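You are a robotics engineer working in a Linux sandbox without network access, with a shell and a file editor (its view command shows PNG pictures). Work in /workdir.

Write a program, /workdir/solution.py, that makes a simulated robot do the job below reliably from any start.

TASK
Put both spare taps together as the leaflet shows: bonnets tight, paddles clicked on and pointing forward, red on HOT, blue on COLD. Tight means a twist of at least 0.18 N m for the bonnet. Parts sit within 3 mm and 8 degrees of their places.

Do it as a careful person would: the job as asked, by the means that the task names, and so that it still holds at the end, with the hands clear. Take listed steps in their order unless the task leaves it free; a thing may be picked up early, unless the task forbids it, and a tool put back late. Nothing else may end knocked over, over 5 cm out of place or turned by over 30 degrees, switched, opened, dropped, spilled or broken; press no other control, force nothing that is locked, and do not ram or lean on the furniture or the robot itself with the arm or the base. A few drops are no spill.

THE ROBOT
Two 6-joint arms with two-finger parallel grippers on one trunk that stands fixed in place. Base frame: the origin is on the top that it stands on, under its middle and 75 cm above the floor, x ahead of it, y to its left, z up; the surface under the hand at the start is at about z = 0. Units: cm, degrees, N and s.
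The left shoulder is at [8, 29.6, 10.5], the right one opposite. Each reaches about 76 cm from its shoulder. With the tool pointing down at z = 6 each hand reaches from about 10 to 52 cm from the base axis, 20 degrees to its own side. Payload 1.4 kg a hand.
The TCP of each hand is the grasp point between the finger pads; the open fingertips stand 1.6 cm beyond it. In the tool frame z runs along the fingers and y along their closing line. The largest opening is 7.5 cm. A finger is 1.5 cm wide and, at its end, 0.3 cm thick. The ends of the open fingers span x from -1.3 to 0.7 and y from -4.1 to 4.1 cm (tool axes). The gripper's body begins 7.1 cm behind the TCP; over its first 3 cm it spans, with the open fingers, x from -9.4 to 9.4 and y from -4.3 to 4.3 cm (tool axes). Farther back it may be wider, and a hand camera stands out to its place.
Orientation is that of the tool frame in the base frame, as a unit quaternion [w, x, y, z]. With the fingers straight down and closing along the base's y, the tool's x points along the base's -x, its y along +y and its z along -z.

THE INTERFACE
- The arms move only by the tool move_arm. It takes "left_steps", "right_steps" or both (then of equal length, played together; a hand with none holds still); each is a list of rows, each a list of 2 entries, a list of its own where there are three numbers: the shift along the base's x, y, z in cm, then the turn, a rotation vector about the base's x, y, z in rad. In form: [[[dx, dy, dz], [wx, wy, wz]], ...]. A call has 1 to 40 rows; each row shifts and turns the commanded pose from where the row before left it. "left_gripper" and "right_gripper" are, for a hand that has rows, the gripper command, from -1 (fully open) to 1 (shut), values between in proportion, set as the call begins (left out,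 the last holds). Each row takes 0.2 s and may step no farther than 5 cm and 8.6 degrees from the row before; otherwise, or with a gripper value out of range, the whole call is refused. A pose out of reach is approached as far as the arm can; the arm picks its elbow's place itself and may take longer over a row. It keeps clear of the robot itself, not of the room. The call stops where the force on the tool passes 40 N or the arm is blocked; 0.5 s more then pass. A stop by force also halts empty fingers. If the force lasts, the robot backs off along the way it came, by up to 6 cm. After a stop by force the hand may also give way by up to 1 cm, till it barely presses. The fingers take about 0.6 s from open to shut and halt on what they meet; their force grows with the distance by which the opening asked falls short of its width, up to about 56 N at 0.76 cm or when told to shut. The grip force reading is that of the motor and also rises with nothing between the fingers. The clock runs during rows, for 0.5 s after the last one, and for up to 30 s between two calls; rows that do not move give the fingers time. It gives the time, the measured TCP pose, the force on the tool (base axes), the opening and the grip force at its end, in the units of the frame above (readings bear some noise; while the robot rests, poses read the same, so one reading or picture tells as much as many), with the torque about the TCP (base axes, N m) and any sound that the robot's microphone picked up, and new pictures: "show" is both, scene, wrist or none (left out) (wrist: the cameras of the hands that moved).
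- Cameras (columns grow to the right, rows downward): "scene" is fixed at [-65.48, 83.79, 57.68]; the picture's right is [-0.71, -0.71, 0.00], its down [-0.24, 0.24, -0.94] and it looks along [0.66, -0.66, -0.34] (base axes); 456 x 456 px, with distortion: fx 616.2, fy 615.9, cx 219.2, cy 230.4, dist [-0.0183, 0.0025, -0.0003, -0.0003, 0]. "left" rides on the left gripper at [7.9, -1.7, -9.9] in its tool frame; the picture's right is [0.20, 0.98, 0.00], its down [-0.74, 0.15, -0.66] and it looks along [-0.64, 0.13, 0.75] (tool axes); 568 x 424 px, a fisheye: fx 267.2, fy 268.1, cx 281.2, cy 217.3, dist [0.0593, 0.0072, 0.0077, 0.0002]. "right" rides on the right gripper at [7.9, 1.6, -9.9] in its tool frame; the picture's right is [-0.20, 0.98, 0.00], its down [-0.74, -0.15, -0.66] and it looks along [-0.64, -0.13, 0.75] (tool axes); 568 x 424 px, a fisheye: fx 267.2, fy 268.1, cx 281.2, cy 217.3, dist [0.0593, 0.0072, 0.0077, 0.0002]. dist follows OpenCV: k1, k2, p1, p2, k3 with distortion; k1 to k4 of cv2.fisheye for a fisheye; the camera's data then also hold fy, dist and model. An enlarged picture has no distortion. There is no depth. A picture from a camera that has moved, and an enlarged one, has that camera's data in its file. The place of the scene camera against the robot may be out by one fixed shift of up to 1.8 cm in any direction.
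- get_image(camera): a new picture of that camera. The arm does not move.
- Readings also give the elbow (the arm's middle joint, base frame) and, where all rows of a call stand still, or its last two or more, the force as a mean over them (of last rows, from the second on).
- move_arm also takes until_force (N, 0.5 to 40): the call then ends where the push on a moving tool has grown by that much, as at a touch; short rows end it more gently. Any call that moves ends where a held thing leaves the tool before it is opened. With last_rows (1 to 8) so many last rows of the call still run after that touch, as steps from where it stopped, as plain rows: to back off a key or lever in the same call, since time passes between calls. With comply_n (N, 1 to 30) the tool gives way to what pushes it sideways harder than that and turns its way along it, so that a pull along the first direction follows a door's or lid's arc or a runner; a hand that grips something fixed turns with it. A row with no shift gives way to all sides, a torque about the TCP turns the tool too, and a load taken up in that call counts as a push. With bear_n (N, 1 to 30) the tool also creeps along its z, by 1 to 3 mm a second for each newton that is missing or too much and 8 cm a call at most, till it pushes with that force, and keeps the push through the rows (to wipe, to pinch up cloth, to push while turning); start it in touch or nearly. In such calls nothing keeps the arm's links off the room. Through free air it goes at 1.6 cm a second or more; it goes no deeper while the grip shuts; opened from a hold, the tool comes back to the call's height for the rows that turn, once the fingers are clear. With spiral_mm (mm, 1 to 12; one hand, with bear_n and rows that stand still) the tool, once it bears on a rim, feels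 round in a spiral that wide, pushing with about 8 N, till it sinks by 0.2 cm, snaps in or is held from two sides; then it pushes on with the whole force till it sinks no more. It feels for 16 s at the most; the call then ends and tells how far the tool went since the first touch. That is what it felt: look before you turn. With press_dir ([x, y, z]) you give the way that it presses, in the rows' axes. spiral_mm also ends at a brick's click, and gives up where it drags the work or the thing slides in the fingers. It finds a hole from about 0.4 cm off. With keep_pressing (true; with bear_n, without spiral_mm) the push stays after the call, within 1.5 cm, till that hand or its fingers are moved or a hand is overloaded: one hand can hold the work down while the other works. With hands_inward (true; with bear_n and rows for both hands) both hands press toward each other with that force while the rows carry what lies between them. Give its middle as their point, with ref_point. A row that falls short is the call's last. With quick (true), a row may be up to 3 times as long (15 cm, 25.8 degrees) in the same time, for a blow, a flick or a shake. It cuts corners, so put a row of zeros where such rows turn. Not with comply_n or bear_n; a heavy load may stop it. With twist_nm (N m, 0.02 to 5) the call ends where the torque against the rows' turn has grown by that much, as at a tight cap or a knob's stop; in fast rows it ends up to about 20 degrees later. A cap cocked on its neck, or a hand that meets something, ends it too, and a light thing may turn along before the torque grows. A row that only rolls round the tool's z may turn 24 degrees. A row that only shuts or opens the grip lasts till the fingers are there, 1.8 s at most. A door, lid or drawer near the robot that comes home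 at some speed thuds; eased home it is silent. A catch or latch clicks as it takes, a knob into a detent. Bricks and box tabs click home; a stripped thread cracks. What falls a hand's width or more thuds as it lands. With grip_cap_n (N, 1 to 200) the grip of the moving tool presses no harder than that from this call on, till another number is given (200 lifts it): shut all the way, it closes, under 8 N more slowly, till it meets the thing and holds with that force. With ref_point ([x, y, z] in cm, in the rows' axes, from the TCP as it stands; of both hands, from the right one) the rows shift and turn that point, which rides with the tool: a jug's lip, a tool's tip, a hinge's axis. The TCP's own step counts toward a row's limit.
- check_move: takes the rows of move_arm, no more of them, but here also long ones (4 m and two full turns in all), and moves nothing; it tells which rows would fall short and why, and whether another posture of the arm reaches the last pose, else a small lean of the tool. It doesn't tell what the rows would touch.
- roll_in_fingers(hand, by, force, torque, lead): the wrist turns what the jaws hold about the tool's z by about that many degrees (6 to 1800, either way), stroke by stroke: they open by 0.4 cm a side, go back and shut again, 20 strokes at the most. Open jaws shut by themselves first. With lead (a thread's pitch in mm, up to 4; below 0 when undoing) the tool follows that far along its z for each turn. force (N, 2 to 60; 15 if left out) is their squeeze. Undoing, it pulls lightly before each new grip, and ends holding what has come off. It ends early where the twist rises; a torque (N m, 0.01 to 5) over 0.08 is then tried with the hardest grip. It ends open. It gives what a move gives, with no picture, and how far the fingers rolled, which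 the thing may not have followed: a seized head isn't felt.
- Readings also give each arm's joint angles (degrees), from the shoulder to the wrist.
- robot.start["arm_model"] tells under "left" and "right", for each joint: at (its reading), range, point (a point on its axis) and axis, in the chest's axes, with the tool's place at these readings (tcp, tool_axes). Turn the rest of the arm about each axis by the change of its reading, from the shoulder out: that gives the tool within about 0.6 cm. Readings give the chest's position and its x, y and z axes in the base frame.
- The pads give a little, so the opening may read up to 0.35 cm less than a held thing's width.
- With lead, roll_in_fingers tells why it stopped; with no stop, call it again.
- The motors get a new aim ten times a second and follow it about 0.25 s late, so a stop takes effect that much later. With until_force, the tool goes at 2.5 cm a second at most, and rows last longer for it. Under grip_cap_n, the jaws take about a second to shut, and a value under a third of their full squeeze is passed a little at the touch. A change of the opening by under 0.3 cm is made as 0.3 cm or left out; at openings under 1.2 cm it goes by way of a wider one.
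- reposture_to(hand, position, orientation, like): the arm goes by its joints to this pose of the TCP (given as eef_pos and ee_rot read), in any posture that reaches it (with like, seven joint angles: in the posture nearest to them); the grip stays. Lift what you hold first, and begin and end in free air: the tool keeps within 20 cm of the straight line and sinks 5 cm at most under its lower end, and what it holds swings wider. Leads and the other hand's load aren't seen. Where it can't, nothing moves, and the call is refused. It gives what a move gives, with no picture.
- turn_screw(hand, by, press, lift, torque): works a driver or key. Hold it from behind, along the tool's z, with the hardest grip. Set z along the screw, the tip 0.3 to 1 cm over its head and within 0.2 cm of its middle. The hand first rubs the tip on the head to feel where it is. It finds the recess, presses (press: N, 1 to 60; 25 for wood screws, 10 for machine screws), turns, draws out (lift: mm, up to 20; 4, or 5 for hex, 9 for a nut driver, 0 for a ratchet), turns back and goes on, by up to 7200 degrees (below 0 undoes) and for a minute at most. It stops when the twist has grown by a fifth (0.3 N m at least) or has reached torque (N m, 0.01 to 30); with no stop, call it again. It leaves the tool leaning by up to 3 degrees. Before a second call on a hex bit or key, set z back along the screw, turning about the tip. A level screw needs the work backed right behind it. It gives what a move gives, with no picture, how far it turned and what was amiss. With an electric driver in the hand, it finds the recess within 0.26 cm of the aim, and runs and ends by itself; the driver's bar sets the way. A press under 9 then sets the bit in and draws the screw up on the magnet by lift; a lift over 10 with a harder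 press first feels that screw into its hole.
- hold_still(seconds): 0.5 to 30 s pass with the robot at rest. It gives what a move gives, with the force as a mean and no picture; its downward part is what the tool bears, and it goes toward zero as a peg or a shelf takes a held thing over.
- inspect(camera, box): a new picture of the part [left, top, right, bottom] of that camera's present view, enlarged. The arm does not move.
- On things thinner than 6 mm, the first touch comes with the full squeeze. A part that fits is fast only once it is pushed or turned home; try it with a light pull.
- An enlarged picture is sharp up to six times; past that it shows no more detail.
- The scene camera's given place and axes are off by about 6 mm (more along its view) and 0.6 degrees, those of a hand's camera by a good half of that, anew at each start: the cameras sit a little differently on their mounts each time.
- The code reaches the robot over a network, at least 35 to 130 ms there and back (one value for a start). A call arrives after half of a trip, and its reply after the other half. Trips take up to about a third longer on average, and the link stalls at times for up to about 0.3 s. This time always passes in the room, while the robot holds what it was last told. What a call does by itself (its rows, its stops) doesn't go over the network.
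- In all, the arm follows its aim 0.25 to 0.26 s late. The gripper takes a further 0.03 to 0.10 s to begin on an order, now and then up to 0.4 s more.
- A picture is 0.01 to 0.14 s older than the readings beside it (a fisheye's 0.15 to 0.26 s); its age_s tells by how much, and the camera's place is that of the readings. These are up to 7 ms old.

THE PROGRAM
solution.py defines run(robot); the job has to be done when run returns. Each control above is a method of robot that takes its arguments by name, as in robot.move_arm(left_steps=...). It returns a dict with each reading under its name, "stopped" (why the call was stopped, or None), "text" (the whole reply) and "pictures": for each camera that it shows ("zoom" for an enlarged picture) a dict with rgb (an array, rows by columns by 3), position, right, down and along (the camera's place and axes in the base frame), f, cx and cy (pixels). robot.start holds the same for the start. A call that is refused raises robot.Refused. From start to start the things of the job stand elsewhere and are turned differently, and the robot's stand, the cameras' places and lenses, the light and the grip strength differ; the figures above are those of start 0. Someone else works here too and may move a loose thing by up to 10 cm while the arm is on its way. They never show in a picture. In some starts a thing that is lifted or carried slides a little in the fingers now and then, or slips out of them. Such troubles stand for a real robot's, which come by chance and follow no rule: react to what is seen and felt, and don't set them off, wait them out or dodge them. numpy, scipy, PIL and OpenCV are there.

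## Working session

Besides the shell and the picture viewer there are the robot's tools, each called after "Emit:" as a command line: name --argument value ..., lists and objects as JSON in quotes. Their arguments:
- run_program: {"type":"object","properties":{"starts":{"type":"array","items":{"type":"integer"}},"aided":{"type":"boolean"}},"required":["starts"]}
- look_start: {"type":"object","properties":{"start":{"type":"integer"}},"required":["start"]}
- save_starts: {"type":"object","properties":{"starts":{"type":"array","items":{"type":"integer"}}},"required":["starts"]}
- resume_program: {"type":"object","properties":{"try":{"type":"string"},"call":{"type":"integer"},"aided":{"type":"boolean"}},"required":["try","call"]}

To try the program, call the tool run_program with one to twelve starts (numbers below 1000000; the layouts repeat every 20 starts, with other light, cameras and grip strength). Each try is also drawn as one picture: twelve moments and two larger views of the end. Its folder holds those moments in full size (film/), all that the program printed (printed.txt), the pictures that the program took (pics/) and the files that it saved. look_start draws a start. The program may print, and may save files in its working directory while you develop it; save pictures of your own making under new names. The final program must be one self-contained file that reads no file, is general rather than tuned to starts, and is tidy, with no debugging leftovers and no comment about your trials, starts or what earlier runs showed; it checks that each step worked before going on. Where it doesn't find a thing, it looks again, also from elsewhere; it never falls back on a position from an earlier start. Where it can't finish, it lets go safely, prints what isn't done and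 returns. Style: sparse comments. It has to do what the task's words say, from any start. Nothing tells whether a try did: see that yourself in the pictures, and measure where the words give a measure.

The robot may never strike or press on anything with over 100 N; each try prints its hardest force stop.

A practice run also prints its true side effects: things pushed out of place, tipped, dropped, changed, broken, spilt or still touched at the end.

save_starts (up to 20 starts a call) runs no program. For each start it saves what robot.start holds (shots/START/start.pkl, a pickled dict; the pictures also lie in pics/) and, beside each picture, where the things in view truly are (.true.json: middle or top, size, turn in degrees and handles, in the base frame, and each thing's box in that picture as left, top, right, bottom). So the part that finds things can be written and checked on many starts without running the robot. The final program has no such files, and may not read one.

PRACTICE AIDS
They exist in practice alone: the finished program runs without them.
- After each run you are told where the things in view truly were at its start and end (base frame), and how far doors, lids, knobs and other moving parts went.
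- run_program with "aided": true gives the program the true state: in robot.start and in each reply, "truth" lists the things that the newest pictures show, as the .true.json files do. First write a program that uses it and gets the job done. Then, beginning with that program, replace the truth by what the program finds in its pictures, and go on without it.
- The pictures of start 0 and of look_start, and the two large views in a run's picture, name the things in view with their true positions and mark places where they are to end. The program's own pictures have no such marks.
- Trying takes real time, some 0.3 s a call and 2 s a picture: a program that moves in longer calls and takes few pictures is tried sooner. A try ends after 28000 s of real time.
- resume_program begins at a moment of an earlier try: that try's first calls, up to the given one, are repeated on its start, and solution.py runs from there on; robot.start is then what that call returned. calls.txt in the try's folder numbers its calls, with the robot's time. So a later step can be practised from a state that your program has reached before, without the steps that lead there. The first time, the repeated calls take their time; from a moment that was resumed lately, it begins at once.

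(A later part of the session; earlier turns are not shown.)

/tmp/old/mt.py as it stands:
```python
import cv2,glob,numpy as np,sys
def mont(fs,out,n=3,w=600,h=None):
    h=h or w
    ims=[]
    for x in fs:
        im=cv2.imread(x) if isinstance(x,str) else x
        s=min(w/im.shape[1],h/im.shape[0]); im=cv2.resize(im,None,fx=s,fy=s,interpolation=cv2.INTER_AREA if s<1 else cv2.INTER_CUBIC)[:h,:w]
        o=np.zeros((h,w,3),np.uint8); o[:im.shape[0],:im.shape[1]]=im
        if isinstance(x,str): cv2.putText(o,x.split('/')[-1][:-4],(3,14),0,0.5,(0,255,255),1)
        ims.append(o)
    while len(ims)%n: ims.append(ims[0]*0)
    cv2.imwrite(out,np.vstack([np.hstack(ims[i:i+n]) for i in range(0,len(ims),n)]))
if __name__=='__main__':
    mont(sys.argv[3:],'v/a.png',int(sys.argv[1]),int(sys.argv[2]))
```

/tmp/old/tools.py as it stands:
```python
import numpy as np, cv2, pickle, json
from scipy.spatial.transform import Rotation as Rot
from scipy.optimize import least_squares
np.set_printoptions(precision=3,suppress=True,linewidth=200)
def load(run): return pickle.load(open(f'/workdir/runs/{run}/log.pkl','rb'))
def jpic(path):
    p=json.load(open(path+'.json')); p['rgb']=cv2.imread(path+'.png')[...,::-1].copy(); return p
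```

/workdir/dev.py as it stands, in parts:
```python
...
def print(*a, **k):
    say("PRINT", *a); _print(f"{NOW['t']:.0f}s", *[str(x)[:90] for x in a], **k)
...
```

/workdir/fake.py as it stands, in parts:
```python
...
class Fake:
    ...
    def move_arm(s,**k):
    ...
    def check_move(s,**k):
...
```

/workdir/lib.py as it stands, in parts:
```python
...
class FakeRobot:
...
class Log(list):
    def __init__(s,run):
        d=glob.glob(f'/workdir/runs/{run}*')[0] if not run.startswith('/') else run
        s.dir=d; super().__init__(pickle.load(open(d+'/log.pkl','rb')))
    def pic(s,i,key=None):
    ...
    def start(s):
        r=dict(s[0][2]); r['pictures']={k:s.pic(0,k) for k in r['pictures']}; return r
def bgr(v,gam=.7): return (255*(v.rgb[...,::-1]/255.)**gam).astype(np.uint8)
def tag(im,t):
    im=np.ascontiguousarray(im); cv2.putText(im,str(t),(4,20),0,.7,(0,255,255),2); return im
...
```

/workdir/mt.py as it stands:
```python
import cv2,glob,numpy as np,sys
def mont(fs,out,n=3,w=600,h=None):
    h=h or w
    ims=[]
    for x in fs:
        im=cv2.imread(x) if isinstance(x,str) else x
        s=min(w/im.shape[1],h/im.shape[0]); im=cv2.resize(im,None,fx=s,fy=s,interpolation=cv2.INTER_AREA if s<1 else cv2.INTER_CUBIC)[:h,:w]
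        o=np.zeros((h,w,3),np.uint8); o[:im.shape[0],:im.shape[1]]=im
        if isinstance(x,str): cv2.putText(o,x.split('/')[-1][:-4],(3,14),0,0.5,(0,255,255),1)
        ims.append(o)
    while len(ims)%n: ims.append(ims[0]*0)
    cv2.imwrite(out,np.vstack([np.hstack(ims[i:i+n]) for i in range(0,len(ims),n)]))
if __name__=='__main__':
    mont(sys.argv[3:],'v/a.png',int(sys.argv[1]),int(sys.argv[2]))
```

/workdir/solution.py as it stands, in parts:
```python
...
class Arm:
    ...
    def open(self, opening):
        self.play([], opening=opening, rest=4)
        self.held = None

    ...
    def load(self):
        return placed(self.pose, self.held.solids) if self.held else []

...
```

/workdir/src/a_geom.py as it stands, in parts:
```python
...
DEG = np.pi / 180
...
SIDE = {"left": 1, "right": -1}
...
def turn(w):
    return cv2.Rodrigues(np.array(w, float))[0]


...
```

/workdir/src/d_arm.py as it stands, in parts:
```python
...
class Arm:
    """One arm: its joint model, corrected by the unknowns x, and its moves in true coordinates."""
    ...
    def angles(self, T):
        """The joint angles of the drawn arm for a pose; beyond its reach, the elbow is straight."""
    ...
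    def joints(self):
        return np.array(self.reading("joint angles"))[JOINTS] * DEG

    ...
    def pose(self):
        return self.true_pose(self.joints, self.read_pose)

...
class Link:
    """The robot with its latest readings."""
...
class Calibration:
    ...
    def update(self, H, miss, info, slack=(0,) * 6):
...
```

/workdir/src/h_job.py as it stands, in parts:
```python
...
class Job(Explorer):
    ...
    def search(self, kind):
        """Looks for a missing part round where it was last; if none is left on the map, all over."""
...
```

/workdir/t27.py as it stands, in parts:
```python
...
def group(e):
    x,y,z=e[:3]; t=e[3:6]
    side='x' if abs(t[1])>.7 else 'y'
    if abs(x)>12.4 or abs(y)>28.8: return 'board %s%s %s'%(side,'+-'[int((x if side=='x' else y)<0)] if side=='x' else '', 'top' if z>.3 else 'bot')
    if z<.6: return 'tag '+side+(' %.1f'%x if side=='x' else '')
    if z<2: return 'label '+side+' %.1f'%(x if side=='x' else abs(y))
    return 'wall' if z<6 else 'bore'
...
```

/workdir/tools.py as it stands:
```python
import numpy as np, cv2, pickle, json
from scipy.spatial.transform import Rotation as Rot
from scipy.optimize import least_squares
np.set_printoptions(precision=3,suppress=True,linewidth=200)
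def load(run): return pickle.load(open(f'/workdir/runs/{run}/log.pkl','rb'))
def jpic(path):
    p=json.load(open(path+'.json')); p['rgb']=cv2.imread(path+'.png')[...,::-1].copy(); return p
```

```bash
cd /workdir && grep -n "def above" -A16 src/e_scene.py && cp solution.py old/solution_028.py && cat > exp/p1.py <<'E'
def run(robot):
    print(robot.start["text"][:900])
    print(robot.start.get("arm_model", {}).get("left", {}).get("range"))
    for rows in ([[[0,0,1.0],[0,0,0]]]*3, [[[0,0,0],[0,0,0]]]*2, [[[0,0,1.0],[0,0,0]]]*3):
        print("CHECK", robot.check_move(left_steps=rows)["text"][:700])
        r = robot.move_arm(left_steps=rows)
        print("MOVE", r["stopped"], r["text"][:900])
E
cp exp/p1.py solution.py
```

```text
203:    def above(self, arm, T, rise=HOVER):
204-        """A pose raised by rise, or as far as the arm's reach and the bounds allow."""
205-        least = min(self.bounds(arm, T), 0.3) - 0.01
206-        raised = (shifted(T, d * UP) for d in np.arange(rise, 0, -0.3))
207-        return next((U for U in raised if arm.reaches(U, DEG) and self.bounds(arm, U) >= least), T)
```

Emit:
resume_program --try "028_start310" --call 221

```text
start 310: the program ran to its end; ended at 287 s after 6 calls; force stops 0; side effects: none; picture: runs/029_start310/film.png
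truly, at the start (base frame, cm): seal cup middle [19.5, 10.2, 1.5], turned 79.0 degrees; valve stem middle [24.6, 25.1, 2.7], turned -115.0 degrees; spring middle [34.8, 27.7, 1.2], turned -115.0 degrees; seal cup middle [21.0, 1.2, 1.5], turned -91.0 degrees; valve stem middle [21.8, -20.7, 2.7], turned 14.0 degrees; spring middle [17.4, -13.1, 1.2], turned -152.0 degrees; bonnet middle [28.9, 15.9, 1.8], turned 73.0 degrees; red paddle middle [30.0, -23.9, 1.3], turned -18.0 degrees; bonnet middle [30.0, -13.0, 1.8], turned -90.0 degrees; blue paddle middle [28.4, 33.6, 1.0], turned -147.0 degrees; leaflet middle [53.5, -20.9, 13.3], turned -92.0 degrees; blue cold water paddle middle [45.0, 34.8, 20.0], turned to -0.0 degrees (shut 0.0, open 20.0); tap holder middle [28.5, 2.0, 3.8], turned -90.0 degrees; drip tray grille middle [48.2, 40.2, 2.8], turned -92.0 degrees; tap kit board middle [28.5, 2.0, 0.7], turned -90.0 degrees; red hot water paddle middle [45.4, 45.1, 20.0], turned to -0.0 degrees (shut 0.0, open 20.0)
truly, at the end (base frame, cm): seal cup middle [28.3, 7.0, 5.7], turned 90.0 degrees; valve stem middle [28.3, 7.0, 7.7], turned -142.0 degrees; spring middle [28.3, 7.1, 7.7], turned -37.0 degrees; seal cup middle [28.3, -3.0, 5.7], turned -132.0 degrees; valve stem middle [28.2, -3.0, 7.7], turned 34.0 degrees; spring middle [28.3, -3.1, 7.7], turned -132.0 degrees; bonnet middle [28.9, 15.9, 1.8], turned 73.0 degrees; red paddle middle [30.0, -23.9, 1.3], turned -18.0 degrees; bonnet middle [30.0, -13.0, 1.8], turned -90.0 degrees; blue paddle middle [28.4, 33.6, 1.0], turned -147.0 degrees; tap holder middle [28.5, 2.0, 3.8], turned -90.0 degrees; tap kit board middle [28.5, 2.0, 0.7], turned -90.0 degrees; dispenser plug middle [37.0, -62.5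, 18.0], turned 180.0 degrees; grey and yellow cloth middle [57.3, 12.3, 1.1], its own corners [[49.1, 19.0, 0.3], [44.2, 19.5, 0.3], [55.0, 22.8, 0.3], [48.2, 15.5, 0.8]], 32% lying open; leaflet middle [53.5, -20.9, 13.3], turned -92.0 degrees; blue cold water paddle middle [45.0, 34.8, 20.0], turned to -0.0 degrees (shut 0.0, open 20.0)
truly, parts that move: blue cold water paddle turns from 0 (shut) to 20 (open) degrees: -0 at the start, -0 to -0 on the way, -0 at the end; red hot water paddle turns from 0 (shut) to 20 (open) degrees: -0 at the start, -0 to -0 on the way, -0 at the end
es)
right_eef_pos: [25.61, -37.06, 14.65]
right_ee_rot: [-0.025, 0.18, 0.983, 0.004]
right_contact_force: [1.3, 0.5, 1.0]
right_wrist_torque: [-0.04, -0.03, 0.01]
right_opening: 2.27
right_finger_force: 0.1
right_joint angles: [-19.9, -1.6, 0.0, 101.9, 82.6, 90.1, 0.9]
right_elbow: [7.2, -30.4, 36.88]
left joints allow a turn about the tool's z of: [10.0, -80.0]
chest position: [-0.01, 0.01, 10.51]
chest axes: [[1.0, 0.0, 0.0], [0.0, 1.0, 0.0], 
CHECK every row is in reach
MOVE None time_s: 285.8
left_eef_pos: [28.84, 5.04, 11.83]
left_ee_rot: [-0.105, 0.017, 0.993, -0.047]
left_contact_force: [1.7, -1.5, 0.6]
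left_mean force: [0.95, -0.76, -0.3]
left_wrist_torque: [-0.07, -0.08, 0.0]
left_opening: 4.45
left_finger_force: 0.1
left_joint angles: [37.7, 27.8, 0.0, 74.6, 84.2, 78.4, 35.1]
left_elbow: [17.3, 21.19, 33.91]
right_eef_pos: [25.61, -37.06, 14.65]
right_ee_rot: [-0.025, 0.18, 0.983, 0.004]
right_contact_force: [0.2, -0.1, -1.4]
right_mean force: [0.14, 0.11, 0.02]
right_wrist_torque: [0.02, 0.01, -0.01]
right_opening: 2.27
right_finger_force: 0.0
right_joint angles: [-19.9, -1.6, 0.0, 101.9, 82.6, 90.1, 0.9]
right_elbow: [7.2, -30.4, 36.88]
left joints allow a turn about the tool's z of: [10.0, -80.0]
chest position: [-0.01, 0.01, 10.51]
chest axes: [[1.0, 0.0, 0.0], [0.0, 1.0, 0.0], [0.0, 0.0, 1.0]]
CHECK left hand would fall short: row 1, 2, 3 (row 1: joint 4 at its end (1 is at the shoulder); short by 0.9 cm and 0.0 degrees; no clear posture reaches the last pose from here; it does with the tool turned by [-14.0, 1.0, 4.0] degrees about the base axes)
MOVE None time_s: 286.7
left_eef_pos: [28.85, 4.97, 11.99]
left_ee_rot: [-0.103, 0.016, 0.993, -0.049]
left_contact_force: [0.9, -0.7, 0.4]
left_wrist_torque: [-0.06, -0.12, -0.02]
left_opening: 4.45
left_finger_force: 0.0
left_joint angles: [37.7, 27.6, 0.0, 74.4, 84.2, 78.4, 35.2]
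left_elbow: [17.31, 21.29, 33.89]
left hand out of reach, approached as far as the arm can: row 1 (row 1: joint 4 at its end (1 is at the shoulder); short by 0.8 cm and 0.0 degrees)
right_eef_pos: [25.61, -37.06, 14.65]
right_ee_rot: [-0.025, 0.18, 0.983, 0.004]
right_contact_force: [0.1, -0.3, -0.1]
right_wrist_torque: [-0.01, 0.03, -0.01]
right_opening: 2.27
right_finger_force: 0.0
right_joint angles: [-19.9, -1.6, 0.0, 101.9, 82.6, 90.1, 0.9]
right_elbow: [7.2, -30.4, 36.88]
left joints allow a turn about the tool's z of: [10.0, -80.0]
chest position: [-0.01, 0.01, 10.51]
chest axes: [[1.0, 0.0, 0.0], [0.0, 1.0, 0.0
```

```bash
cd /workdir && cp old/solution_028.py solution.py && grep -vE "^right_|chest" runs/029_start310/printed.txt | head -60; python3 - <<'E'
import pickle
s=pickle.load(open('/workdir/shots/0/start.pkl','rb'))
print(s['arm_model']['left']['range'])
E
```

```text
time_s: 283.9
left_eef_pos: [28.97, 4.95, 11.66]
left_ee_rot: [-0.106, 0.017, 0.993, -0.047]
left_contact_force: [0.7, -1.1, -0.5]
left_wrist_torque: [-0.09, -0.12, 0.02]
left_opening: 4.45
left_finger_force: 0.0
left_joint angles: [37.6, 28.4, 0.0, 74.1, 84.1, 78.4, 35.1]
left_elbow: [17.5, 21.09, 33.69]
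left hand out of reach, approached as far as the arm can: row 1 (row 1: joint 4 at its end (1 is at the shoulder); short by 1.1 cm and 0.0 degrees)
left joints allow a turn about the tool's z of: [10.0, -80.0]
[[-148.0, 173.0], [-88.0, 118.0], [0.0, 0.0], [2.0, 175.0], [-88.0, 88.0], [2.0, 178.0], [-118.0, 118.0]]
CHECK left hand would fall short: row 1, 2, 3 (row 1: joint 4 at its end (1 is at the shoulder); short by 0.9 cm and 0.0 degrees; no clear posture reaches the last pose from here; it does with the tool turned by [-14.0, 1.0, 4.0] degrees about the base axes)
MOVE None time_s: 284.8
left_eef_pos: [28.84, 5.04, 11.83]
left_ee_rot: [-0.105, 0.017, 0.993, -0.047]
left_contact_force: [1.8, -1.0, 0.6]
left_wrist_torque: [-0.08, -0.13, 0.01]
left_opening: 4.45
left_finger_force: 0.1
left_joint angles: [37.7, 27.8, 0.0, 74.6, 84.2, 78.4, 35.1]
left_elbow: [17.29, 21.22, 33.79]
left hand out of reach, approached as far as the arm can: row 1 (row 1: joint 4 at its end (1 is at the shoulder); short by 0.9 cm and 0.0 degrees)
left joints allow a turn about the tool's z of: [10.0, -80.0]
CHECK every row is in reach
MOVE None time_s: 285.8
left_eef_pos: [28.84, 5.04, 11.83]
left_ee_rot: [-0.105, 0.017, 0.993, -0.047]
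left_contact_force: [1.7, -1.5, 0.6]
left_mean force: [0.95, -0.76, -0.3]
left_wrist_torque: [-0.07, -0.08, 0.0]
left_opening: 4.45
left_finger_force: 0.1
left_joint angles: [37.7, 27.8, 0.0, 74.6, 84.2, 78.4, 35.1]
left_elbow: [17.3, 21.19, 33.91]
left joints allow a turn about the tool's z of: [10.0, -80.0]
CHECK left hand would fall short: row 1, 2, 3 (row 1: joint 4 at its end (1 is at the shoulder); short by 0.9 cm and 0.0 degrees; no clear posture reaches the last pose from here; it does with the tool turned by [-14.0, 1.0, 4.0] degrees about the base axes)
MOVE None time_s: 286.7
left_eef_pos: [28.85, 4.97, 11.99]
left_ee_rot: [-0.103, 0.016, 0.993, -0.049]
left_contact_force: [0.9, -0.7, 0.4]
left_wrist_torque: [-0.06, -0.12, -0.02]
left_opening: 4.45
left_finger_force: 0.0
left_joint angles: [37.7, 27.6, 0.0, 74.4, 84.2, 78.4, 35.2]
left_elbow: [17.31, 21.29, 33.89]
left hand out of reach, approached as far as the arm can: row 1 (row 1: joint 4 at its end (1 is at the shoulder); short by 0.8 cm and 0.0 degrees)
left joints allow a turn about the tool's z of: [10.0, -80.0]
[[-148.0, 173.0], [-88.0, 118.0], [0.0, 0.0], [2.0, 175.0], [-88.0, 88.0], [2.0, 178.0], [-118.0, 118.0]]
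```

```bash
cd /workdir && cat > t80.py <<'E'
from lib import *
import re,sys
for d in sorted(glob.glob('/workdir/runs/02[457]_*')):
    try: L=pickle.load(open(d+'/log.pkl','rb'))
    except Exception as e: continue
    mx={'left':0,'right':0}; out=[]
    for i,(n,k,r) in enumerate(L):
        if n!='move_arm': continue
        for a in mx: mx[a]=max(mx[a],r[a+'_joint angles'][4])
        m=re.search(r'(left|right) hand out of reach.*',r['text'])
        if m: out.append((i,m.group(1),r[m.group(1)+'_joint angles'],len(k[m.group(1)+'_steps']),re.sub(r'.*arm can: ','',m.group(0))[:110].replace('(1 is at the shoulder)','')))
    print(d[-12:],mx)
    for o in out: print('    ',*o)
E
timeout 500 python3 t80.py
```

```text
024_start235 {'left': 85.0, 'right': 86.1}
024_start239 {'left': 86.1, 'right': 87.4}
024_start240 {'left': 85.3, 'right': 86.7}
     256 right [28.5, -34.0, 0.0, 145.1, 36.3, 90.1, -2.0] 10 row 5 (row 5: the arm would meet the robot's body; short by 0.0 cm and 3.0 degrees)
024_start241 {'left': 84.9, 'right': 85.9}
     158 left [69.1, -46.4, 0.0, 156.9, 22.8, 97.9, 10.6] 4 row 3 (row 3: the arm would meet the robot's body; short by 1.0 cm and 0.0 degrees)
     232 left [68.4, -46.6, 0.0, 156.9, 22.9, 96.8, 9.6] 4 row 3 (row 3: the arm would meet the robot's body; short by 1.0 cm and 0.0 degrees)
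     308 left [69.5, -46.3, 0.0, 156.7, 22.8, 98.3, 11.2] 3 row 2 (row 2: the arm would meet the robot's body; short by 1.0 cm and 0.0 degrees)
024_start242 {'left': 84.7, 'right': 85.0}
024_start252 {'left': 83.1, 'right': 84.2}
024_start254 {'left': 84.2, 'right': 84.8}
024_start258 {'left': 86.8, 'right': 85.2}
025_start263 {'left': 85.2, 'right': 84.1}
025_start265 {'left': 87.6, 'right': 86.9}
025_start267 {'left': 85.2, 'right': 86.5}
025_start269 {'left': 85.6, 'right': 83.5}
025_start270 {'left': 84.4, 'right': 87.7}
025_start272 {'left': 82.4, 'right': 84.4}
025_start274 {'left': 84.1, 'right': 85.0}
025_start275 {'left': 84.8, 'right': 83.7}
025_start277 {'left': 86.9, 'right': 86.9}
025_start278 {'left': 87.2, 'right': 85.4}
027_start280 {'left': 86.0, 'right': 87.1}
027_start281 {'left': 85.3, 'right': 86.7}
027_start282 {'left': 84.7, 'right': 86.7}
027_start284 {'left': 86.4, 'right': 84.4}
027_start286 {'left': 87.2, 'right': 86.3}
027_start288 {'left': 87.4, 'right': 86.5}
027_start291 {'left': 83.4, 'right': 86.2}
     91 left [74.4, 55.0, 0.0, 32.6, 83.1, 90.6, 57.4] 5 row 2 (row 2: joint 4 at its end ; short by 0.7 cm and 2.0 degrees)
027_start292 {'left': 82.9, 'right': 87.5}
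027_start293 {'left': 84.7, 'right': 84.1}
     291 right [55.6, 50.3, 0.0, 36.1, 82.2, 87.4, -9.4] 36 row 4 (row 4: joint 4 at its end ; short by 2.7 cm and 1.0 degrees)
     292 right [55.6, 49.8, 0.0, 36.3, 82.3, 87.4, -9.4] 1 row 1 (row 1: joint 4 at its end ; short by 0.6 cm and 0.0 degrees)
027_start294 {'left': 85.4, 'right': 85.1}
027_start296 {'left': 84.6, 'right': 87.0}
027_start299 {'left': 86.0, 'right': 84.9}
```

```bash
cd /workdir && cat > t81.py <<'E'
from lib import *
import re,sys
np.set_printoptions(precision=1,suppress=True,linewidth=200)
L=Log(sys.argv[1]); name=sys.argv[2]; lo,hi=map(int,sys.argv[3:5])
link=Link(FakeRobot(L.start())); arm=Arm(link,name)
C=arm.read_pose
for i,(n,k,r) in enumerate(L[:hi]):
    if n!='move_arm': continue
    link.last.update({a:b for a,b in r.items() if a!='pictures'})
    rows=k.get(name+'_steps')
    if not rows: continue
    for s,w in rows: C=pose(turn(np.array(w))@C[:3,:3],C[:3,3]+s)
    flag=r['stopped'] or ('bear_n' in k and 'bear') or ('out of reach' in r['text'] and 'OOR')
    R=arm.read_pose
    if i>=lo: print(i,len(rows),'lag',(arm.angles(C)-arm.angles(R))/DEG,(C-R)[:3,3],'q',arm.joints/DEG,str(flag or '')[:30],'UF' if 'until_force' in k else '')
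    if flag: C=R.copy()
E
timeout 200 python3 t81.py 027_start291 left 0 125
```

```text
5 7 lag [ 0.2  0.1 -0.2  0.1 -0.1 -0.1] [ 0.  -0.1  0. ] q [-10.1  -3.8 103.8  80.   90.1   0.1]  
14 8 lag [-0.4  0.1 -0.   0.4 -0.3 -0.2] [-0.2  0.   0. ] q [-21.3  -3.7 103.4  79.9  90.1   0.2]  
21 21 lag [ 0.  -0.   0.2 -0.2  0.1 -0.4] [ 0.1  0.  -0.1] q [51.2 -1.8 97.3 73.  89.  -2.7]  
23 12 lag [-0.2  0.3 -0.2  0.1 -0.   0.1] [ 0.1  0.  -0. ] q [52.6  9.3 84.6 79.9 90.6 31.1]  
25 20 lag [-0.1 -0.3  0.2  0.  -0.1 -0.4] [-0.   0.1  0.1] q [ 50.6  -1.5  95.3  70.6  83.3 -38.7]  
27 11 lag [-0.1  0.1 -0.2  0.2  0.1  0.3] [0. 0. 0.] q [79.1  8.1 89.3 75.9 90.5  2.5]  
30 12 lag [ 0.4 -0.1 -0.1  0.3  0.2  0.5] [-0.1  0.   0.1] q [ 48.8  -9.4 103.4  79.7  90.7   3. ]  
33 7 lag [-0.  -0.1  0.1 -0.2  0.2  0.1] [0.1 0.  0. ] q [ 32.5 -10.2 103.8  80.6  90.7   1.7]  
38 13 lag [-0.3  0.1  0.1 -0.1 -0.1  0.1] [-0.   0.1 -0.1] q [-17.2 -10.3 104.   79.9  91.1  -3.5]  
43 5 lag [-0.1  0.2 -0.2 -0.1 -0.  -0.1] [0.1 0.1 0. ] q [-26.2  -9.2 107.   76.3  91.   -4.8]  
87 34 lag [-0.1  0.   0.1  4.3  0.2  0.2] [-0.3  1.8 -0.2] q [74.2 55.5 30.5 82.8 90.5 56.8]  
91 5 lag [ 0.1  1.4 -2.7  8.2  0.3  0.4] [-0.8  2.5 -0. ] q [74.4 55.  32.6 83.1 90.6 57.4] OOR 
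93 3 lag [ 0.   0.5 -1.  -3.1 -0.1  0.1] [ 0.4 -1.6  0.1] q [74.7 53.5 39.9 83.4 90.7 57.7]  
95 2 lag [ 0.   0.3 -0.6 -4.7 -0.2 -0. ] [ 0.5 -2.1  0.1] q [74.7 53.3 45.  76.1 90.8 57.8]  UF
96 2 lag [ 0.1  0.7 -1.  -4.3 -0.1 -0.2] [ 0.4 -2.1  0. ] q [74.5 52.9 45.6 74.4 90.6 57.8]  
97 8 lag [ 0.2  0.6 -0.7 -4.2  0.1 -0.2] [ 0.4 -1.9 -0. ] q [74.5 52.9 45.4 74.3 90.4 57.8]  
99 4 lag [ 0.1  1.  -1.8 -0.   0.1 -0.1] [ 0.  -0.5 -0.1] q [74.5 56.  30.1 82.8 90.4 57.7]  
100 18 lag [-0.1  1.4 -2.  -1.9 -3.5 -0.8] [ 0.4 -1.9 -0. ] q [49.6 15.3 86.5 74.  93.5  1.7]  
103 4 lag [-0.3  1.8 -2.  -2.  -4.1 -0.9] [ 0.4 -1.9 -0.2] q [48.9 16.  88.7 68.7 91.   0.6]  
104 2 lag [-0.5  2.  -2.4 -1.6 -4.4 -0.8] [ 0.4 -1.9 -0.1] q [48.8 16.  89.1 68.3 90.6  0.4]  
106 2 lag [-0.4  1.7 -2.2 -1.7 -4.  -0.4] [ 0.4 -1.8 -0. ] q [48.7 16.5 88.7 68.5 90.   0.3]  
108 2 lag [-0.3  1.5 -2.  -1.7 -3.6 -0.1] [ 0.4 -1.8  0. ] q [48.7 16.5 88.7 68.6 90.   0.3]  
110 2 lag [-0.2  1.7 -0.9 -3.  -3.5 -0.1] [ 0.4 -1.8 -0.6] q [48.7 16.3 90.4 67.  90.3  0.6] stopped in row 2 (left hand):  UF
111 1 lag [ 0.1  0.2  0.9 -1.1  0.2 -0.1] [ 0.  -0.  -0.5] q [48.8 16.3 90.5 66.7 90.2  0.6] stopped in row 1 (left hand):  UF
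113 5 lag [ 0. -0.  0. -0.  0.  0.] [-0.  0.  0.] q [48.8 16.3 90.5 66.8 90.2  0.6]  
114 4 lag [-0.2  0.4 -0.4  0.1 -0.3  0. ] [ 0.1 -0.1 -0. ] q [48.9 16.  80.6 77.  90.4  0.6]  
115 14 lag [-0.2  0.4 -0.1 -0.5 -0.5 -0.6] [ 0.1 -0.2  0. ] q [ 59.6 -37.3 142.4  37.7  90.1  -0.8]  
119 3 lag [-0.6  0.3  0.3 -0.8 -0.9 -0.8] [ 0.1 -0.1 -0.1] q [ 60.8 -36.1 152.3  25.7  90.7  -0.8] stopped in row 3 (left hand):  UF
120 4 lag [ 0.1 -0.1 -0.  -0.  -0.  -0. ] [-0.  -0.1  0.1] q [ 60.7 -35.8 152.2  25.6  90.7  -0.9]  
121 5 lag [ 0.6  0.1 -0.2  0.3  0.5  0.6] [-0.1 -0.   0. ] q [ 60.3 -38.  142.7  37.   90.3  -1.5]  
122 12 lag [ 0.2  0.2 -0.2  0.3  0.4  0.4] [-0.  0.  0.] q [ 60.2  -4.8 118.1  60.   90.6   3.5]  
```

```bash
cd /workdir && cat > t82.py <<'E'
from lib import *
np.set_printoptions(precision=1,suppress=True,linewidth=200)
res=[]
for d in sorted(glob.glob('/workdir/runs/02[3457]_*')):
    try: L=Log(d)
    except Exception as e: continue
    link=Link(FakeRobot(L.start()))
    for name in SIDE:
        arm=Arm(link,name); link.last.update(L.start())
        xs=[e[2]['view']['x'] for e in L if 'view' in e[2] and e[2]['view']['arm']==name]
        x=xs[-1]; top=0; worst=(0,); R=arm.read_pose
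        for i,(n,k,r) in enumerate(L):
            if n!='move_arm': continue
            R=arm.read_pose
            link.last.update({a:b for a,b in r.items() if a!='pictures'})
            rows=k.get(name+'_steps')
            if not rows: continue
            top=max(top,arm.joints[3]/DEG)
            if r['stopped'] or 'bear_n' in k or 'out of reach' in r['text']: continue
            C=R
            for s,w in rows: C=pose(turn(np.array(w))@C[:3,:3],C[:3,3]+s)
            lag=(arm.angles(C)-arm.angles(arm.read_pose))/DEG
            if arm.joints[3]/DEG>79 and lag[3]>worst[0]: worst=(round(lag[3],1),i,arm.joints/DEG)
        res.append((x[3]/DEG,d[-12:],name,top,worst))
for o in sorted(res,key=lambda o:-o[0])[:45]: print(f'{o[0]:.1f}',*o[1:3],f'top {o[3]:.1f} sum {o[0]+o[3]:.1f}',*o[4])
print(max(o[0]+o[3] for o in res))
E
timeout 550 python3 t82.py
```

```text
6.1 027_start291 left top 83.4 sum 89.5 4.5 87 [74.2 55.5 30.5 82.8 90.5 56.8]
5.2 024_start258 left top 86.8 sum 92.0 0.8 483 [58.7 45.6 49.1 80.  90.7 -0.7]
4.3 025_start270 left top 84.4 sum 88.7 0.5 38 [-18.5  -8.8 103.7  79.9  89.8  -2.2]
4.1 027_start284 right top 84.4 sum 88.5 2.7 222 [75.1 56.1 32.7 84.3 88.8 30.1]
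4.1 027_start293 right top 84.1 sum 88.2 5.2 288 [55.5 56.4 31.4 80.3 87.4 -9.3]
4.1 023_start230 left top 84.4 sum 88.5 0.5 440 [53.9 31.5 62.1 79.1 91.  54.7]
3.7 023_start233 right top 83.3 sum 87.0 0.3 45 [ 29.4  -8.  103.3  80.9  87.9   3.4]
3.5 025_start278 left top 87.2 sum 90.7 0.7 174 [68.9 49.4 44.3 82.  90.9 41.4]
3.0 027_start292 left top 82.9 sum 85.9 0.3 5 [ -9.9  -3.7 103.7  79.8  89.8  -0.4]
3.0 025_start269 left top 85.6 sum 88.6 1.2 138 [ 59.3  35.4  55.2  85.2  87.9 -26.5]
3.0 025_start272 left top 82.4 sum 85.4 0.8 20 [49.1 12.5 82.  82.4 89.6 31. ]
2.9 024_start252 left top 83.1 sum 86.0 0.5 402 [ 55.9  -8.1 103.4  81.5  90.1  28.1]
2.6 023_start229 left top 85.8 sum 88.4 0.8 239 [ 61.1  34.3  57.9  83.2  88.4 -39.8]
2.1 023_start236 left top 86.7 sum 88.8 0.5 337 [35.2 24.5 78.5 85.6 79.5 45.1]
2.0 024_start241 left top 84.9 sum 86.9 0.5 331 [ 37.9  -9.  104.2  83.5  88.8 -45.2]
1.8 024_start235 right top 86.1 sum 87.9 0.7 209 [60.2 31.  61.5 86.1 90.6 -0.4]
1.6 024_start240 left top 85.3 sum 86.9 0.7 159 [ 17.9  -6.8 102.8  82.9  86.8 -26.7]
1.6 023_start229 right top 83.7 sum 85.3 0.8 390 [ 54.3  26.4  71.9  79.2  89.6 -25.6]
1.5 025_start275 right top 83.7 sum 85.2 0.3 34 [-30.4  -4.6 100.4  83.   90.9  -1.4]
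1.5 027_start296 left top 84.6 sum 86.1 0.2 26 [ 30.7  -6.1 101.6  82.6  90.1  -1.6]
1.3 025_start269 right top 83.5 sum 84.8 0.6 36 [-15.6  -6.5 101.6  82.2  89.6  -3.5]
1.2 027_start280 left top 86.0 sum 87.2 1.1 76 [44.9 19.2 78.9 80.5 87.1 -0.6]
1.2 025_start263 right top 84.1 sum 85.3 0.4 36 [-16.2  -6.2 102.1  82.1  89.8  -0.8]
1.1 025_start267 left top 85.2 sum 86.3 0.4 447 [40.3 18.8 81.8 80.7 87.1 36.7]
1.0 025_start277 left top 86.9 sum 87.9 0.6 24 [ 43.5  -6.7 102.1  82.8  86.1  -1.8]
1.0 023_start237 left top 85.2 sum 86.2 0.9 193 [ 60.7  32.8  59.9  85.2  87.1 -54.6]
0.9 027_start281 left top 85.3 sum 86.2 0.3 452 [-24.6  -3.9 103.3  79.5  88.8  -0.2]
0.8 023_start235 right top 84.1 sum 84.9 0.6 120 [-49.7   9.3  89.6  79.7  90.8  24.6]
0.7 024_start239 right top 87.4 sum 88.1 0.8 233 [49.9 26.9 70.8 81.4 88.  -0.4]
0.6 027_start299 right top 84.9 sum 85.5 0.5 118 [49.9 26.5 67.7 84.9 87.8 -1.2]
0.5 027_start284 left top 86.4 sum 86.9 0.6 174 [ 61.   32.6  59.8  85.4  90.1 -47.6]
0.5 025_start277 right top 86.9 sum 87.4 0.5 332 [49.9 26.5 68.9 82.8 88.3  1. ]
0.5 023_start237 right top 86.7 sum 87.2 0.5 356 [49.8 26.4 68.9 83.2 88.4  0.8]
0.4 027_start286 left top 87.2 sum 87.6 0.6 186 [49.2 32.2 61.1 86.3 88.3 69. ]
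0.2 027_start294 left top 85.4 sum 85.6 0.3 5 [-10.   -3.9 103.8  79.8  90.    0.2]
0.2 024_start254 left top 84.2 sum 84.4 0.6 24 [73.5 10.4 88.1 81.2 87.8  0.2]
0.1 025_start272 right top 84.4 sum 84.5 0.6 320 [44.8 18.6 78.4 82.9 90.2 -0.1]
0.1 024_start242 left top 84.7 sum 84.8 0.7 5 [-10.4  -3.5 104.1  79.5  89.9  -0.8]
0.1 023_start233 left top 84.2 sum 84.3 0.3 5 [-10.   -3.7 103.6  79.8  89.8  -0.4]
0.0 027_start293 left top 84.7 sum 84.7 0.5 97 [55.2 38.  54.7 84.6 87.6  0.5]
0.0 027_start282 left top 84.7 sum 84.7 0.4 33 [-22.3  -4.8 104.1  80.5  89.9  -2.3]
-0.0 027_start294 right top 85.1 sum 85.1 0.7 47 [ 43.5  -3.8 100.6  83.8  88.5  -3. ]
-0.0 025_start274 right top 85.0 sum 85.0 0.6 43 [ 43.6  -4.6 101.2  83.9  88.3  -3.7]
-0.1 025_start274 left top 84.1 sum 84.0 0.4 20 [46.9 14.9 83.7 81.  88.2 29.2]
-0.1 027_start292 right top 87.5 sum 87.4 1.5 185 [44.4 26.5 74.1 87.5 89.7 -0.9]
91.98197097082209
```

```bash
cd /workdir && cat > t83.py <<'E'
from lib import *
import json,sys
np.set_printoptions(precision=2,suppress=True,linewidth=200)
d=glob.glob('/workdir/runs/'+sys.argv[1]+'*')[0]; lo,hi=map(int,sys.argv[2:4])
ims=[]
for f in sorted(glob.glob(d+'/pics/*.json')):
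    n=int(f.split('/')[-1][:3])
    if lo<=n<=hi:
        j=json.load(open(f)); print(f.split('/')[-1][:-5],j['position'],j['along'],j.get('f'))
E
python3 t83.py 028_start309 50 215 | awk 'NR%1==0' | cut -c1-80
```

```text
052_right [24.71, -23.54, 24.76] [0.6815, 0.0776, -0.7277] 267.2
053_zoom [24.71, -23.54, 24.76] [0.6815, 0.0776, -0.7277] 491.2
055_right [16.26, -22.36, 25.96] [0.6299, 0.2528, -0.7344] 267.2
056_zoom [16.26, -22.36, 25.96] [0.6298, 0.2528, -0.7344] 497.1
057_zoom [16.26, -22.36, 25.96] [0.6297, 0.2527, -0.7345] 491.2
059_zoom [16.26, -22.36, 25.96] [0.6297, 0.2527, -0.7346] 644.1
061_right [17.58, -24.5, 18.05] [0.6636, 0.1136, -0.7394] 267.2
062_zoom [17.58, -24.5, 18.05] [0.6636, 0.1137, -0.7394] 886.0
063_zoom [17.57, -24.5, 18.05] [0.6634, 0.1136, -0.7396] 1613.1
066_zoom [17.64, -24.74, 15.24] [0.6721, 0.1077, -0.7326] 1651.5
070_zoom [17.76, -24.57, 13.03] [0.6628, 0.1222, -0.7387] 1678.1
074_right [21.12, -16.28, 21.58] [0.5905, 0.3326, -0.7354] 267.2
075_zoom [21.12, -16.28, 21.58] [0.5905, 0.3326, -0.7353] 1229.3
078_zoom [21.2, -16.34, 20.1] [0.5906, 0.3274, -0.7376] 1430.4
080_zoom [21.36, -16.23, 20.02] [0.5864, 0.3273, -0.741] 1445.3
083_zoom [21.37, -16.29, 20.03] [0.5857, 0.3295, -0.7405] 1428.7
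085_zoom [21.32, -16.29, 20.02] [0.5846, 0.3294, -0.7414] 1445.3
088_zoom [21.19, -16.27, 19.16] [0.5891, 0.3351, -0.7353] 1678.1
093_right [23.4, -10.09, 20.92] [0.3987, 0.6236, -0.6724] 267.2
094_zoom [23.4, -10.09, 20.92] [0.3987, 0.6236, -0.6723] 1226.9
099_zoom [23.63, -9.87, 19.33] [0.3924, 0.6339, -0.6664] 1414.2
101_zoom [23.58, -9.95, 18.49] [0.391, 0.6324, -0.6687] 1678.1
106_right [20.68, -17.02, 20.6] [0.6323, 0.3829, -0.6734] 267.2
107_zoom [20.67, -17.02, 20.6] [0.6323, 0.3829, -0.6735] 1229.3
110_zoom [20.58, -16.96, 19.24] [0.642, 0.3703, -0.6714] 1414.2
113_zoom [20.6, -16.95, 18.24] [0.6423, 0.3679, -0.6723] 1678.1
116_zoom [20.55, -17.03, 20.41] [0.6426, 0.3648, -0.6738] 1600.7
118_right [14.78, -18.47, 17.8] [0.5366, 0.4208, -0.7314] 267.2
119_zoom [14.78, -18.47, 17.8] [0.5366, 0.4208, -0.7314] 859.2
120_zoom [14.75, -18.45, 17.8] [0.5358, 0.4217, -0.7314] 1608.9
123_zoom [14.6, -18.29, 15.35] [0.5337, 0.4322, -0.7269] 1655.8
127_zoom [14.68, -18.24, 13.32] [0.5317, 0.428, -0.7309] 1675.8
130_right [21.99, -7.95, 22.12] [0.5171, 0.463, -0.7199] 267.2
131_zoom [21.99, -7.95, 22.12] [0.5171, 0.4631, -0.7199] 1216.1
136_zoom [21.82, -7.75, 20.27] [0.5163, 0.453, -0.7268] 1476.0
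138_zoom [22.11, -7.56, 20.46] [0.5044, 0.4413, -0.7422] 1460.4
140_zoom [22.36, -7.71, 20.56] [0.4937, 0.443, -0.7483] 1458.7
143_zoom [22.34, -7.71, 19.7] [0.4956, 0.4476, -0.7444] 1678.1
148_right [25.23, -11.12, 20.59] [0.2501, 0.7233, -0.6436] 267.2
149_zoom [25.23, -11.12, 20.59] [0.2501, 0.7233, -0.6436] 1247.7
152_zoom [25.41, -11.07, 19.27] [0.2479, 0.725, -0.6426] 1427.1
155_zoom [25.43, -11.09, 19.25] [0.2486, 0.7246, -0.6428] 1427.1
157_zoom [25.38, -11.17, 19.05] [0.2506, 0.7215, -0.6454] 1476.0
159_zoom [25.49, -11.08, 19.24] [0.254, 0.7249, -0.6403] 1427.1
163_zoom [25.4, -11.17, 18.37] [0.2571, 0.7239, -0.6402] 1675.8
168_right [20.88, -9.32, 19.83] [0.6003, 0.5563, -0.5745] 267.2
169_zoom [20.88, -9.32, 19.83] [0.6003, 0.5563, -0.5745] 1219.6
171_zoom [20.82, -9.31, 18.24] [0.6052, 0.5585, -0.5674] 1427.1
173_zoom [20.88, -9.27, 17.53] [0.6048, 0.5578, -0.5683] 1678.1
178_right [26.41, -21.09, 16.12] [0.8105, -0.0967, -0.5778] 267.2
179_zoom [26.41, -21.09, 16.12] [0.8104, -0.0967, -0.5778] 825.7
180_zoom [26.4, -21.09, 16.11] [0.8104, -0.0968, -0.5779] 1678.1
187_right [39.51, -29.19, 18.09] [-0.2082, 0.6343, -0.7445] 267.2
188_zoom [39.51, -29.19, 18.09] [-0.2082, 0.6343, -0.7445] 857.4
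189_zoom [39.51, -29.19, 18.09] [-0.2082, 0.6343, -0.7445] 1600.7
191_zoom [39.39, -29.05, 15.67] [-0.2048, 0.6215, -0.7562] 1653.6
195_zoom [39.66, -29.03, 13.55] [-0.2114, 0.6169, -0.758] 1675.8
199_right [23.93, -9.28, 21.96] [0.3764, 0.5725, -0.7284] 267.2
200_zoom [23.93, -9.28, 21.96] [0.3764, 0.5725, -0.7284] 1239.0
204_zoom [23.78, -9.11, 20.41] [0.3851, 0.5814, -0.7168] 1423.9
206_zoom [23.85, -9.31, 20.27] [0.3832, 0.5772, -0.7211] 1458.7
208_zoom [23.82, -9.31, 20.28] [0.3802, 0.5807, -0.7198] 1457.1
212_zoom [23.78, -9.23, 19.5] [0.3816, 0.584, -0.7164] 1675.8
```

```bash
cd /workdir && python3 - <<'E'
from lib import *
d='/workdir/runs/028_start309/pics/'
ims=[tag(bgr(type('V',(),{'rgb':cv2.imread(d+f'{i:03d}_zoom.png')[...,::-1]})),i) for i in (85,88,99,101,110,113,140,143,159,163,171,173,208,212)]
mont(ims,'v/a.png',4,400)
E
python3 t83.py 028_start309 213 330 | cut -c1-80 | grep -v "_zoom.* [4-9][0-9][0-9]\.[0-9]$"
```

```text
216_right [21.41, -8.48, 20.73] [0.5647, 0.5078, -0.6506] 267.2
217_zoom [21.41, -8.48, 20.73] [0.5647, 0.5078, -0.6506] 1260.2
222_zoom [21.28, -8.4, 19.33] [0.5781, 0.4977, -0.6466] 1457.1
225_zoom [21.29, -8.34, 18.67] [0.5742, 0.4953, -0.6518] 1675.8
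229_right [21.85, -7.78, 21.69] [0.5401, 0.4587, -0.7057] 267.2
230_zoom [21.85, -7.78, 21.69] [0.5401, 0.4587, -0.7057] 1235.3
233_zoom [21.7, -7.66, 20.06] [0.5368, 0.4484, -0.7147] 1458.7
235_zoom [21.84, -7.56, 19.99] [0.5374, 0.448, -0.7145] 1474.2
238_zoom [21.77, -7.57, 20.01] [0.5368, 0.4512, -0.713] 1457.1
241_zoom [21.71, -7.57, 19.34] [0.5374, 0.4549, -0.7101] 1675.8
245_right [17.15, -8.14, 16.55] [0.1176, 0.7693, -0.6279] 267.2
247_zoom [17.15, -8.14, 16.55] [0.1175, 0.7693, -0.628] 1675.8
253_right [16.13, -6.89, 17.97] [0.1875, 0.6715, -0.717] 267.2
255_zoom [16.13, -6.88, 17.97] [0.1875, 0.6715, -0.7169] 1598.6
257_right [13.9, -6.28, 17.9] [0.3502, 0.5949, -0.7236] 267.2
259_zoom [14.01, -6.33, 15.92] [0.3539, 0.5954, -0.7213] 1647.1
263_zoom [13.98, -6.04, 13.54] [0.3491, 0.5966, -0.7227] 1673.6
266_right [25.68, -10.68, 21.89] [0.2293, 0.6884, -0.6882] 267.2
267_zoom [25.68, -10.68, 21.89] [0.2293, 0.6884, -0.6882] 1190.6
271_zoom [25.7, -9.95, 20.35] [0.2194, 0.6541, -0.7239] 1472.5
273_zoom [25.75, -10.07, 20.37] [0.2201, 0.6526, -0.725] 1472.5
275_zoom [25.81, -10.2, 19.09] [0.2236, 0.6545, -0.7222] 1675.8
279_zoom [25.72, -10.15, 21.48] [0.2252, 0.655, -0.7214] 1636.3
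283_right [13.95, -25.75, 19.66] [0.6688, 0.1165, -0.7342] 267.2
285_zoom [13.94, -25.76, 19.66] [0.6687, 0.1164, -0.7343] 1532.0
288_zoom [14.01, -25.84, 16.86] [0.6688, 0.1055, -0.736] 1427.1
291_zoom [13.91, -25.65, 14.59] [0.6718, 0.1077, -0.7329] 1332.8
296_right [20.87, -16.59, 23.26] [0.6038, 0.3255, -0.7276] 267.2
300_zoom [21.2, -16.42, 21.09] [0.5941, 0.3255, -0.7356] 1150.1
302_zoom [21.39, -16.3, 19.68] [0.5872, 0.3255, -0.7411] 1334.2
305_zoom [21.52, -16.19, 21.82] [0.5862, 0.328, -0.7408] 1229.3
310_left [31.15, 24.96, 20.5] [0.2419, -0.4506, -0.8593] 267.2
312_zoom [31.15, 24.95, 20.5] [0.2419, -0.4505, -0.8594] 1506.2
314_zoom [30.83, 24.73, 18.25] [0.2376, -0.4366, -0.8677] 1396.8
317_zoom [30.92, 24.65, 15.99] [0.239, -0.4354, -0.868] 1265.4
321_left [24.64, -6.87, 25.87] [0.2879, 0.2922, -0.912] 267.2
326_zoom [24.55, -7.06, 23.81] [0.2833, 0.2788, -0.9176] 1115.2
329_zoom [24.51, -6.9, 23.53] [0.2723, 0.272, -0.9229] 1265.4
```

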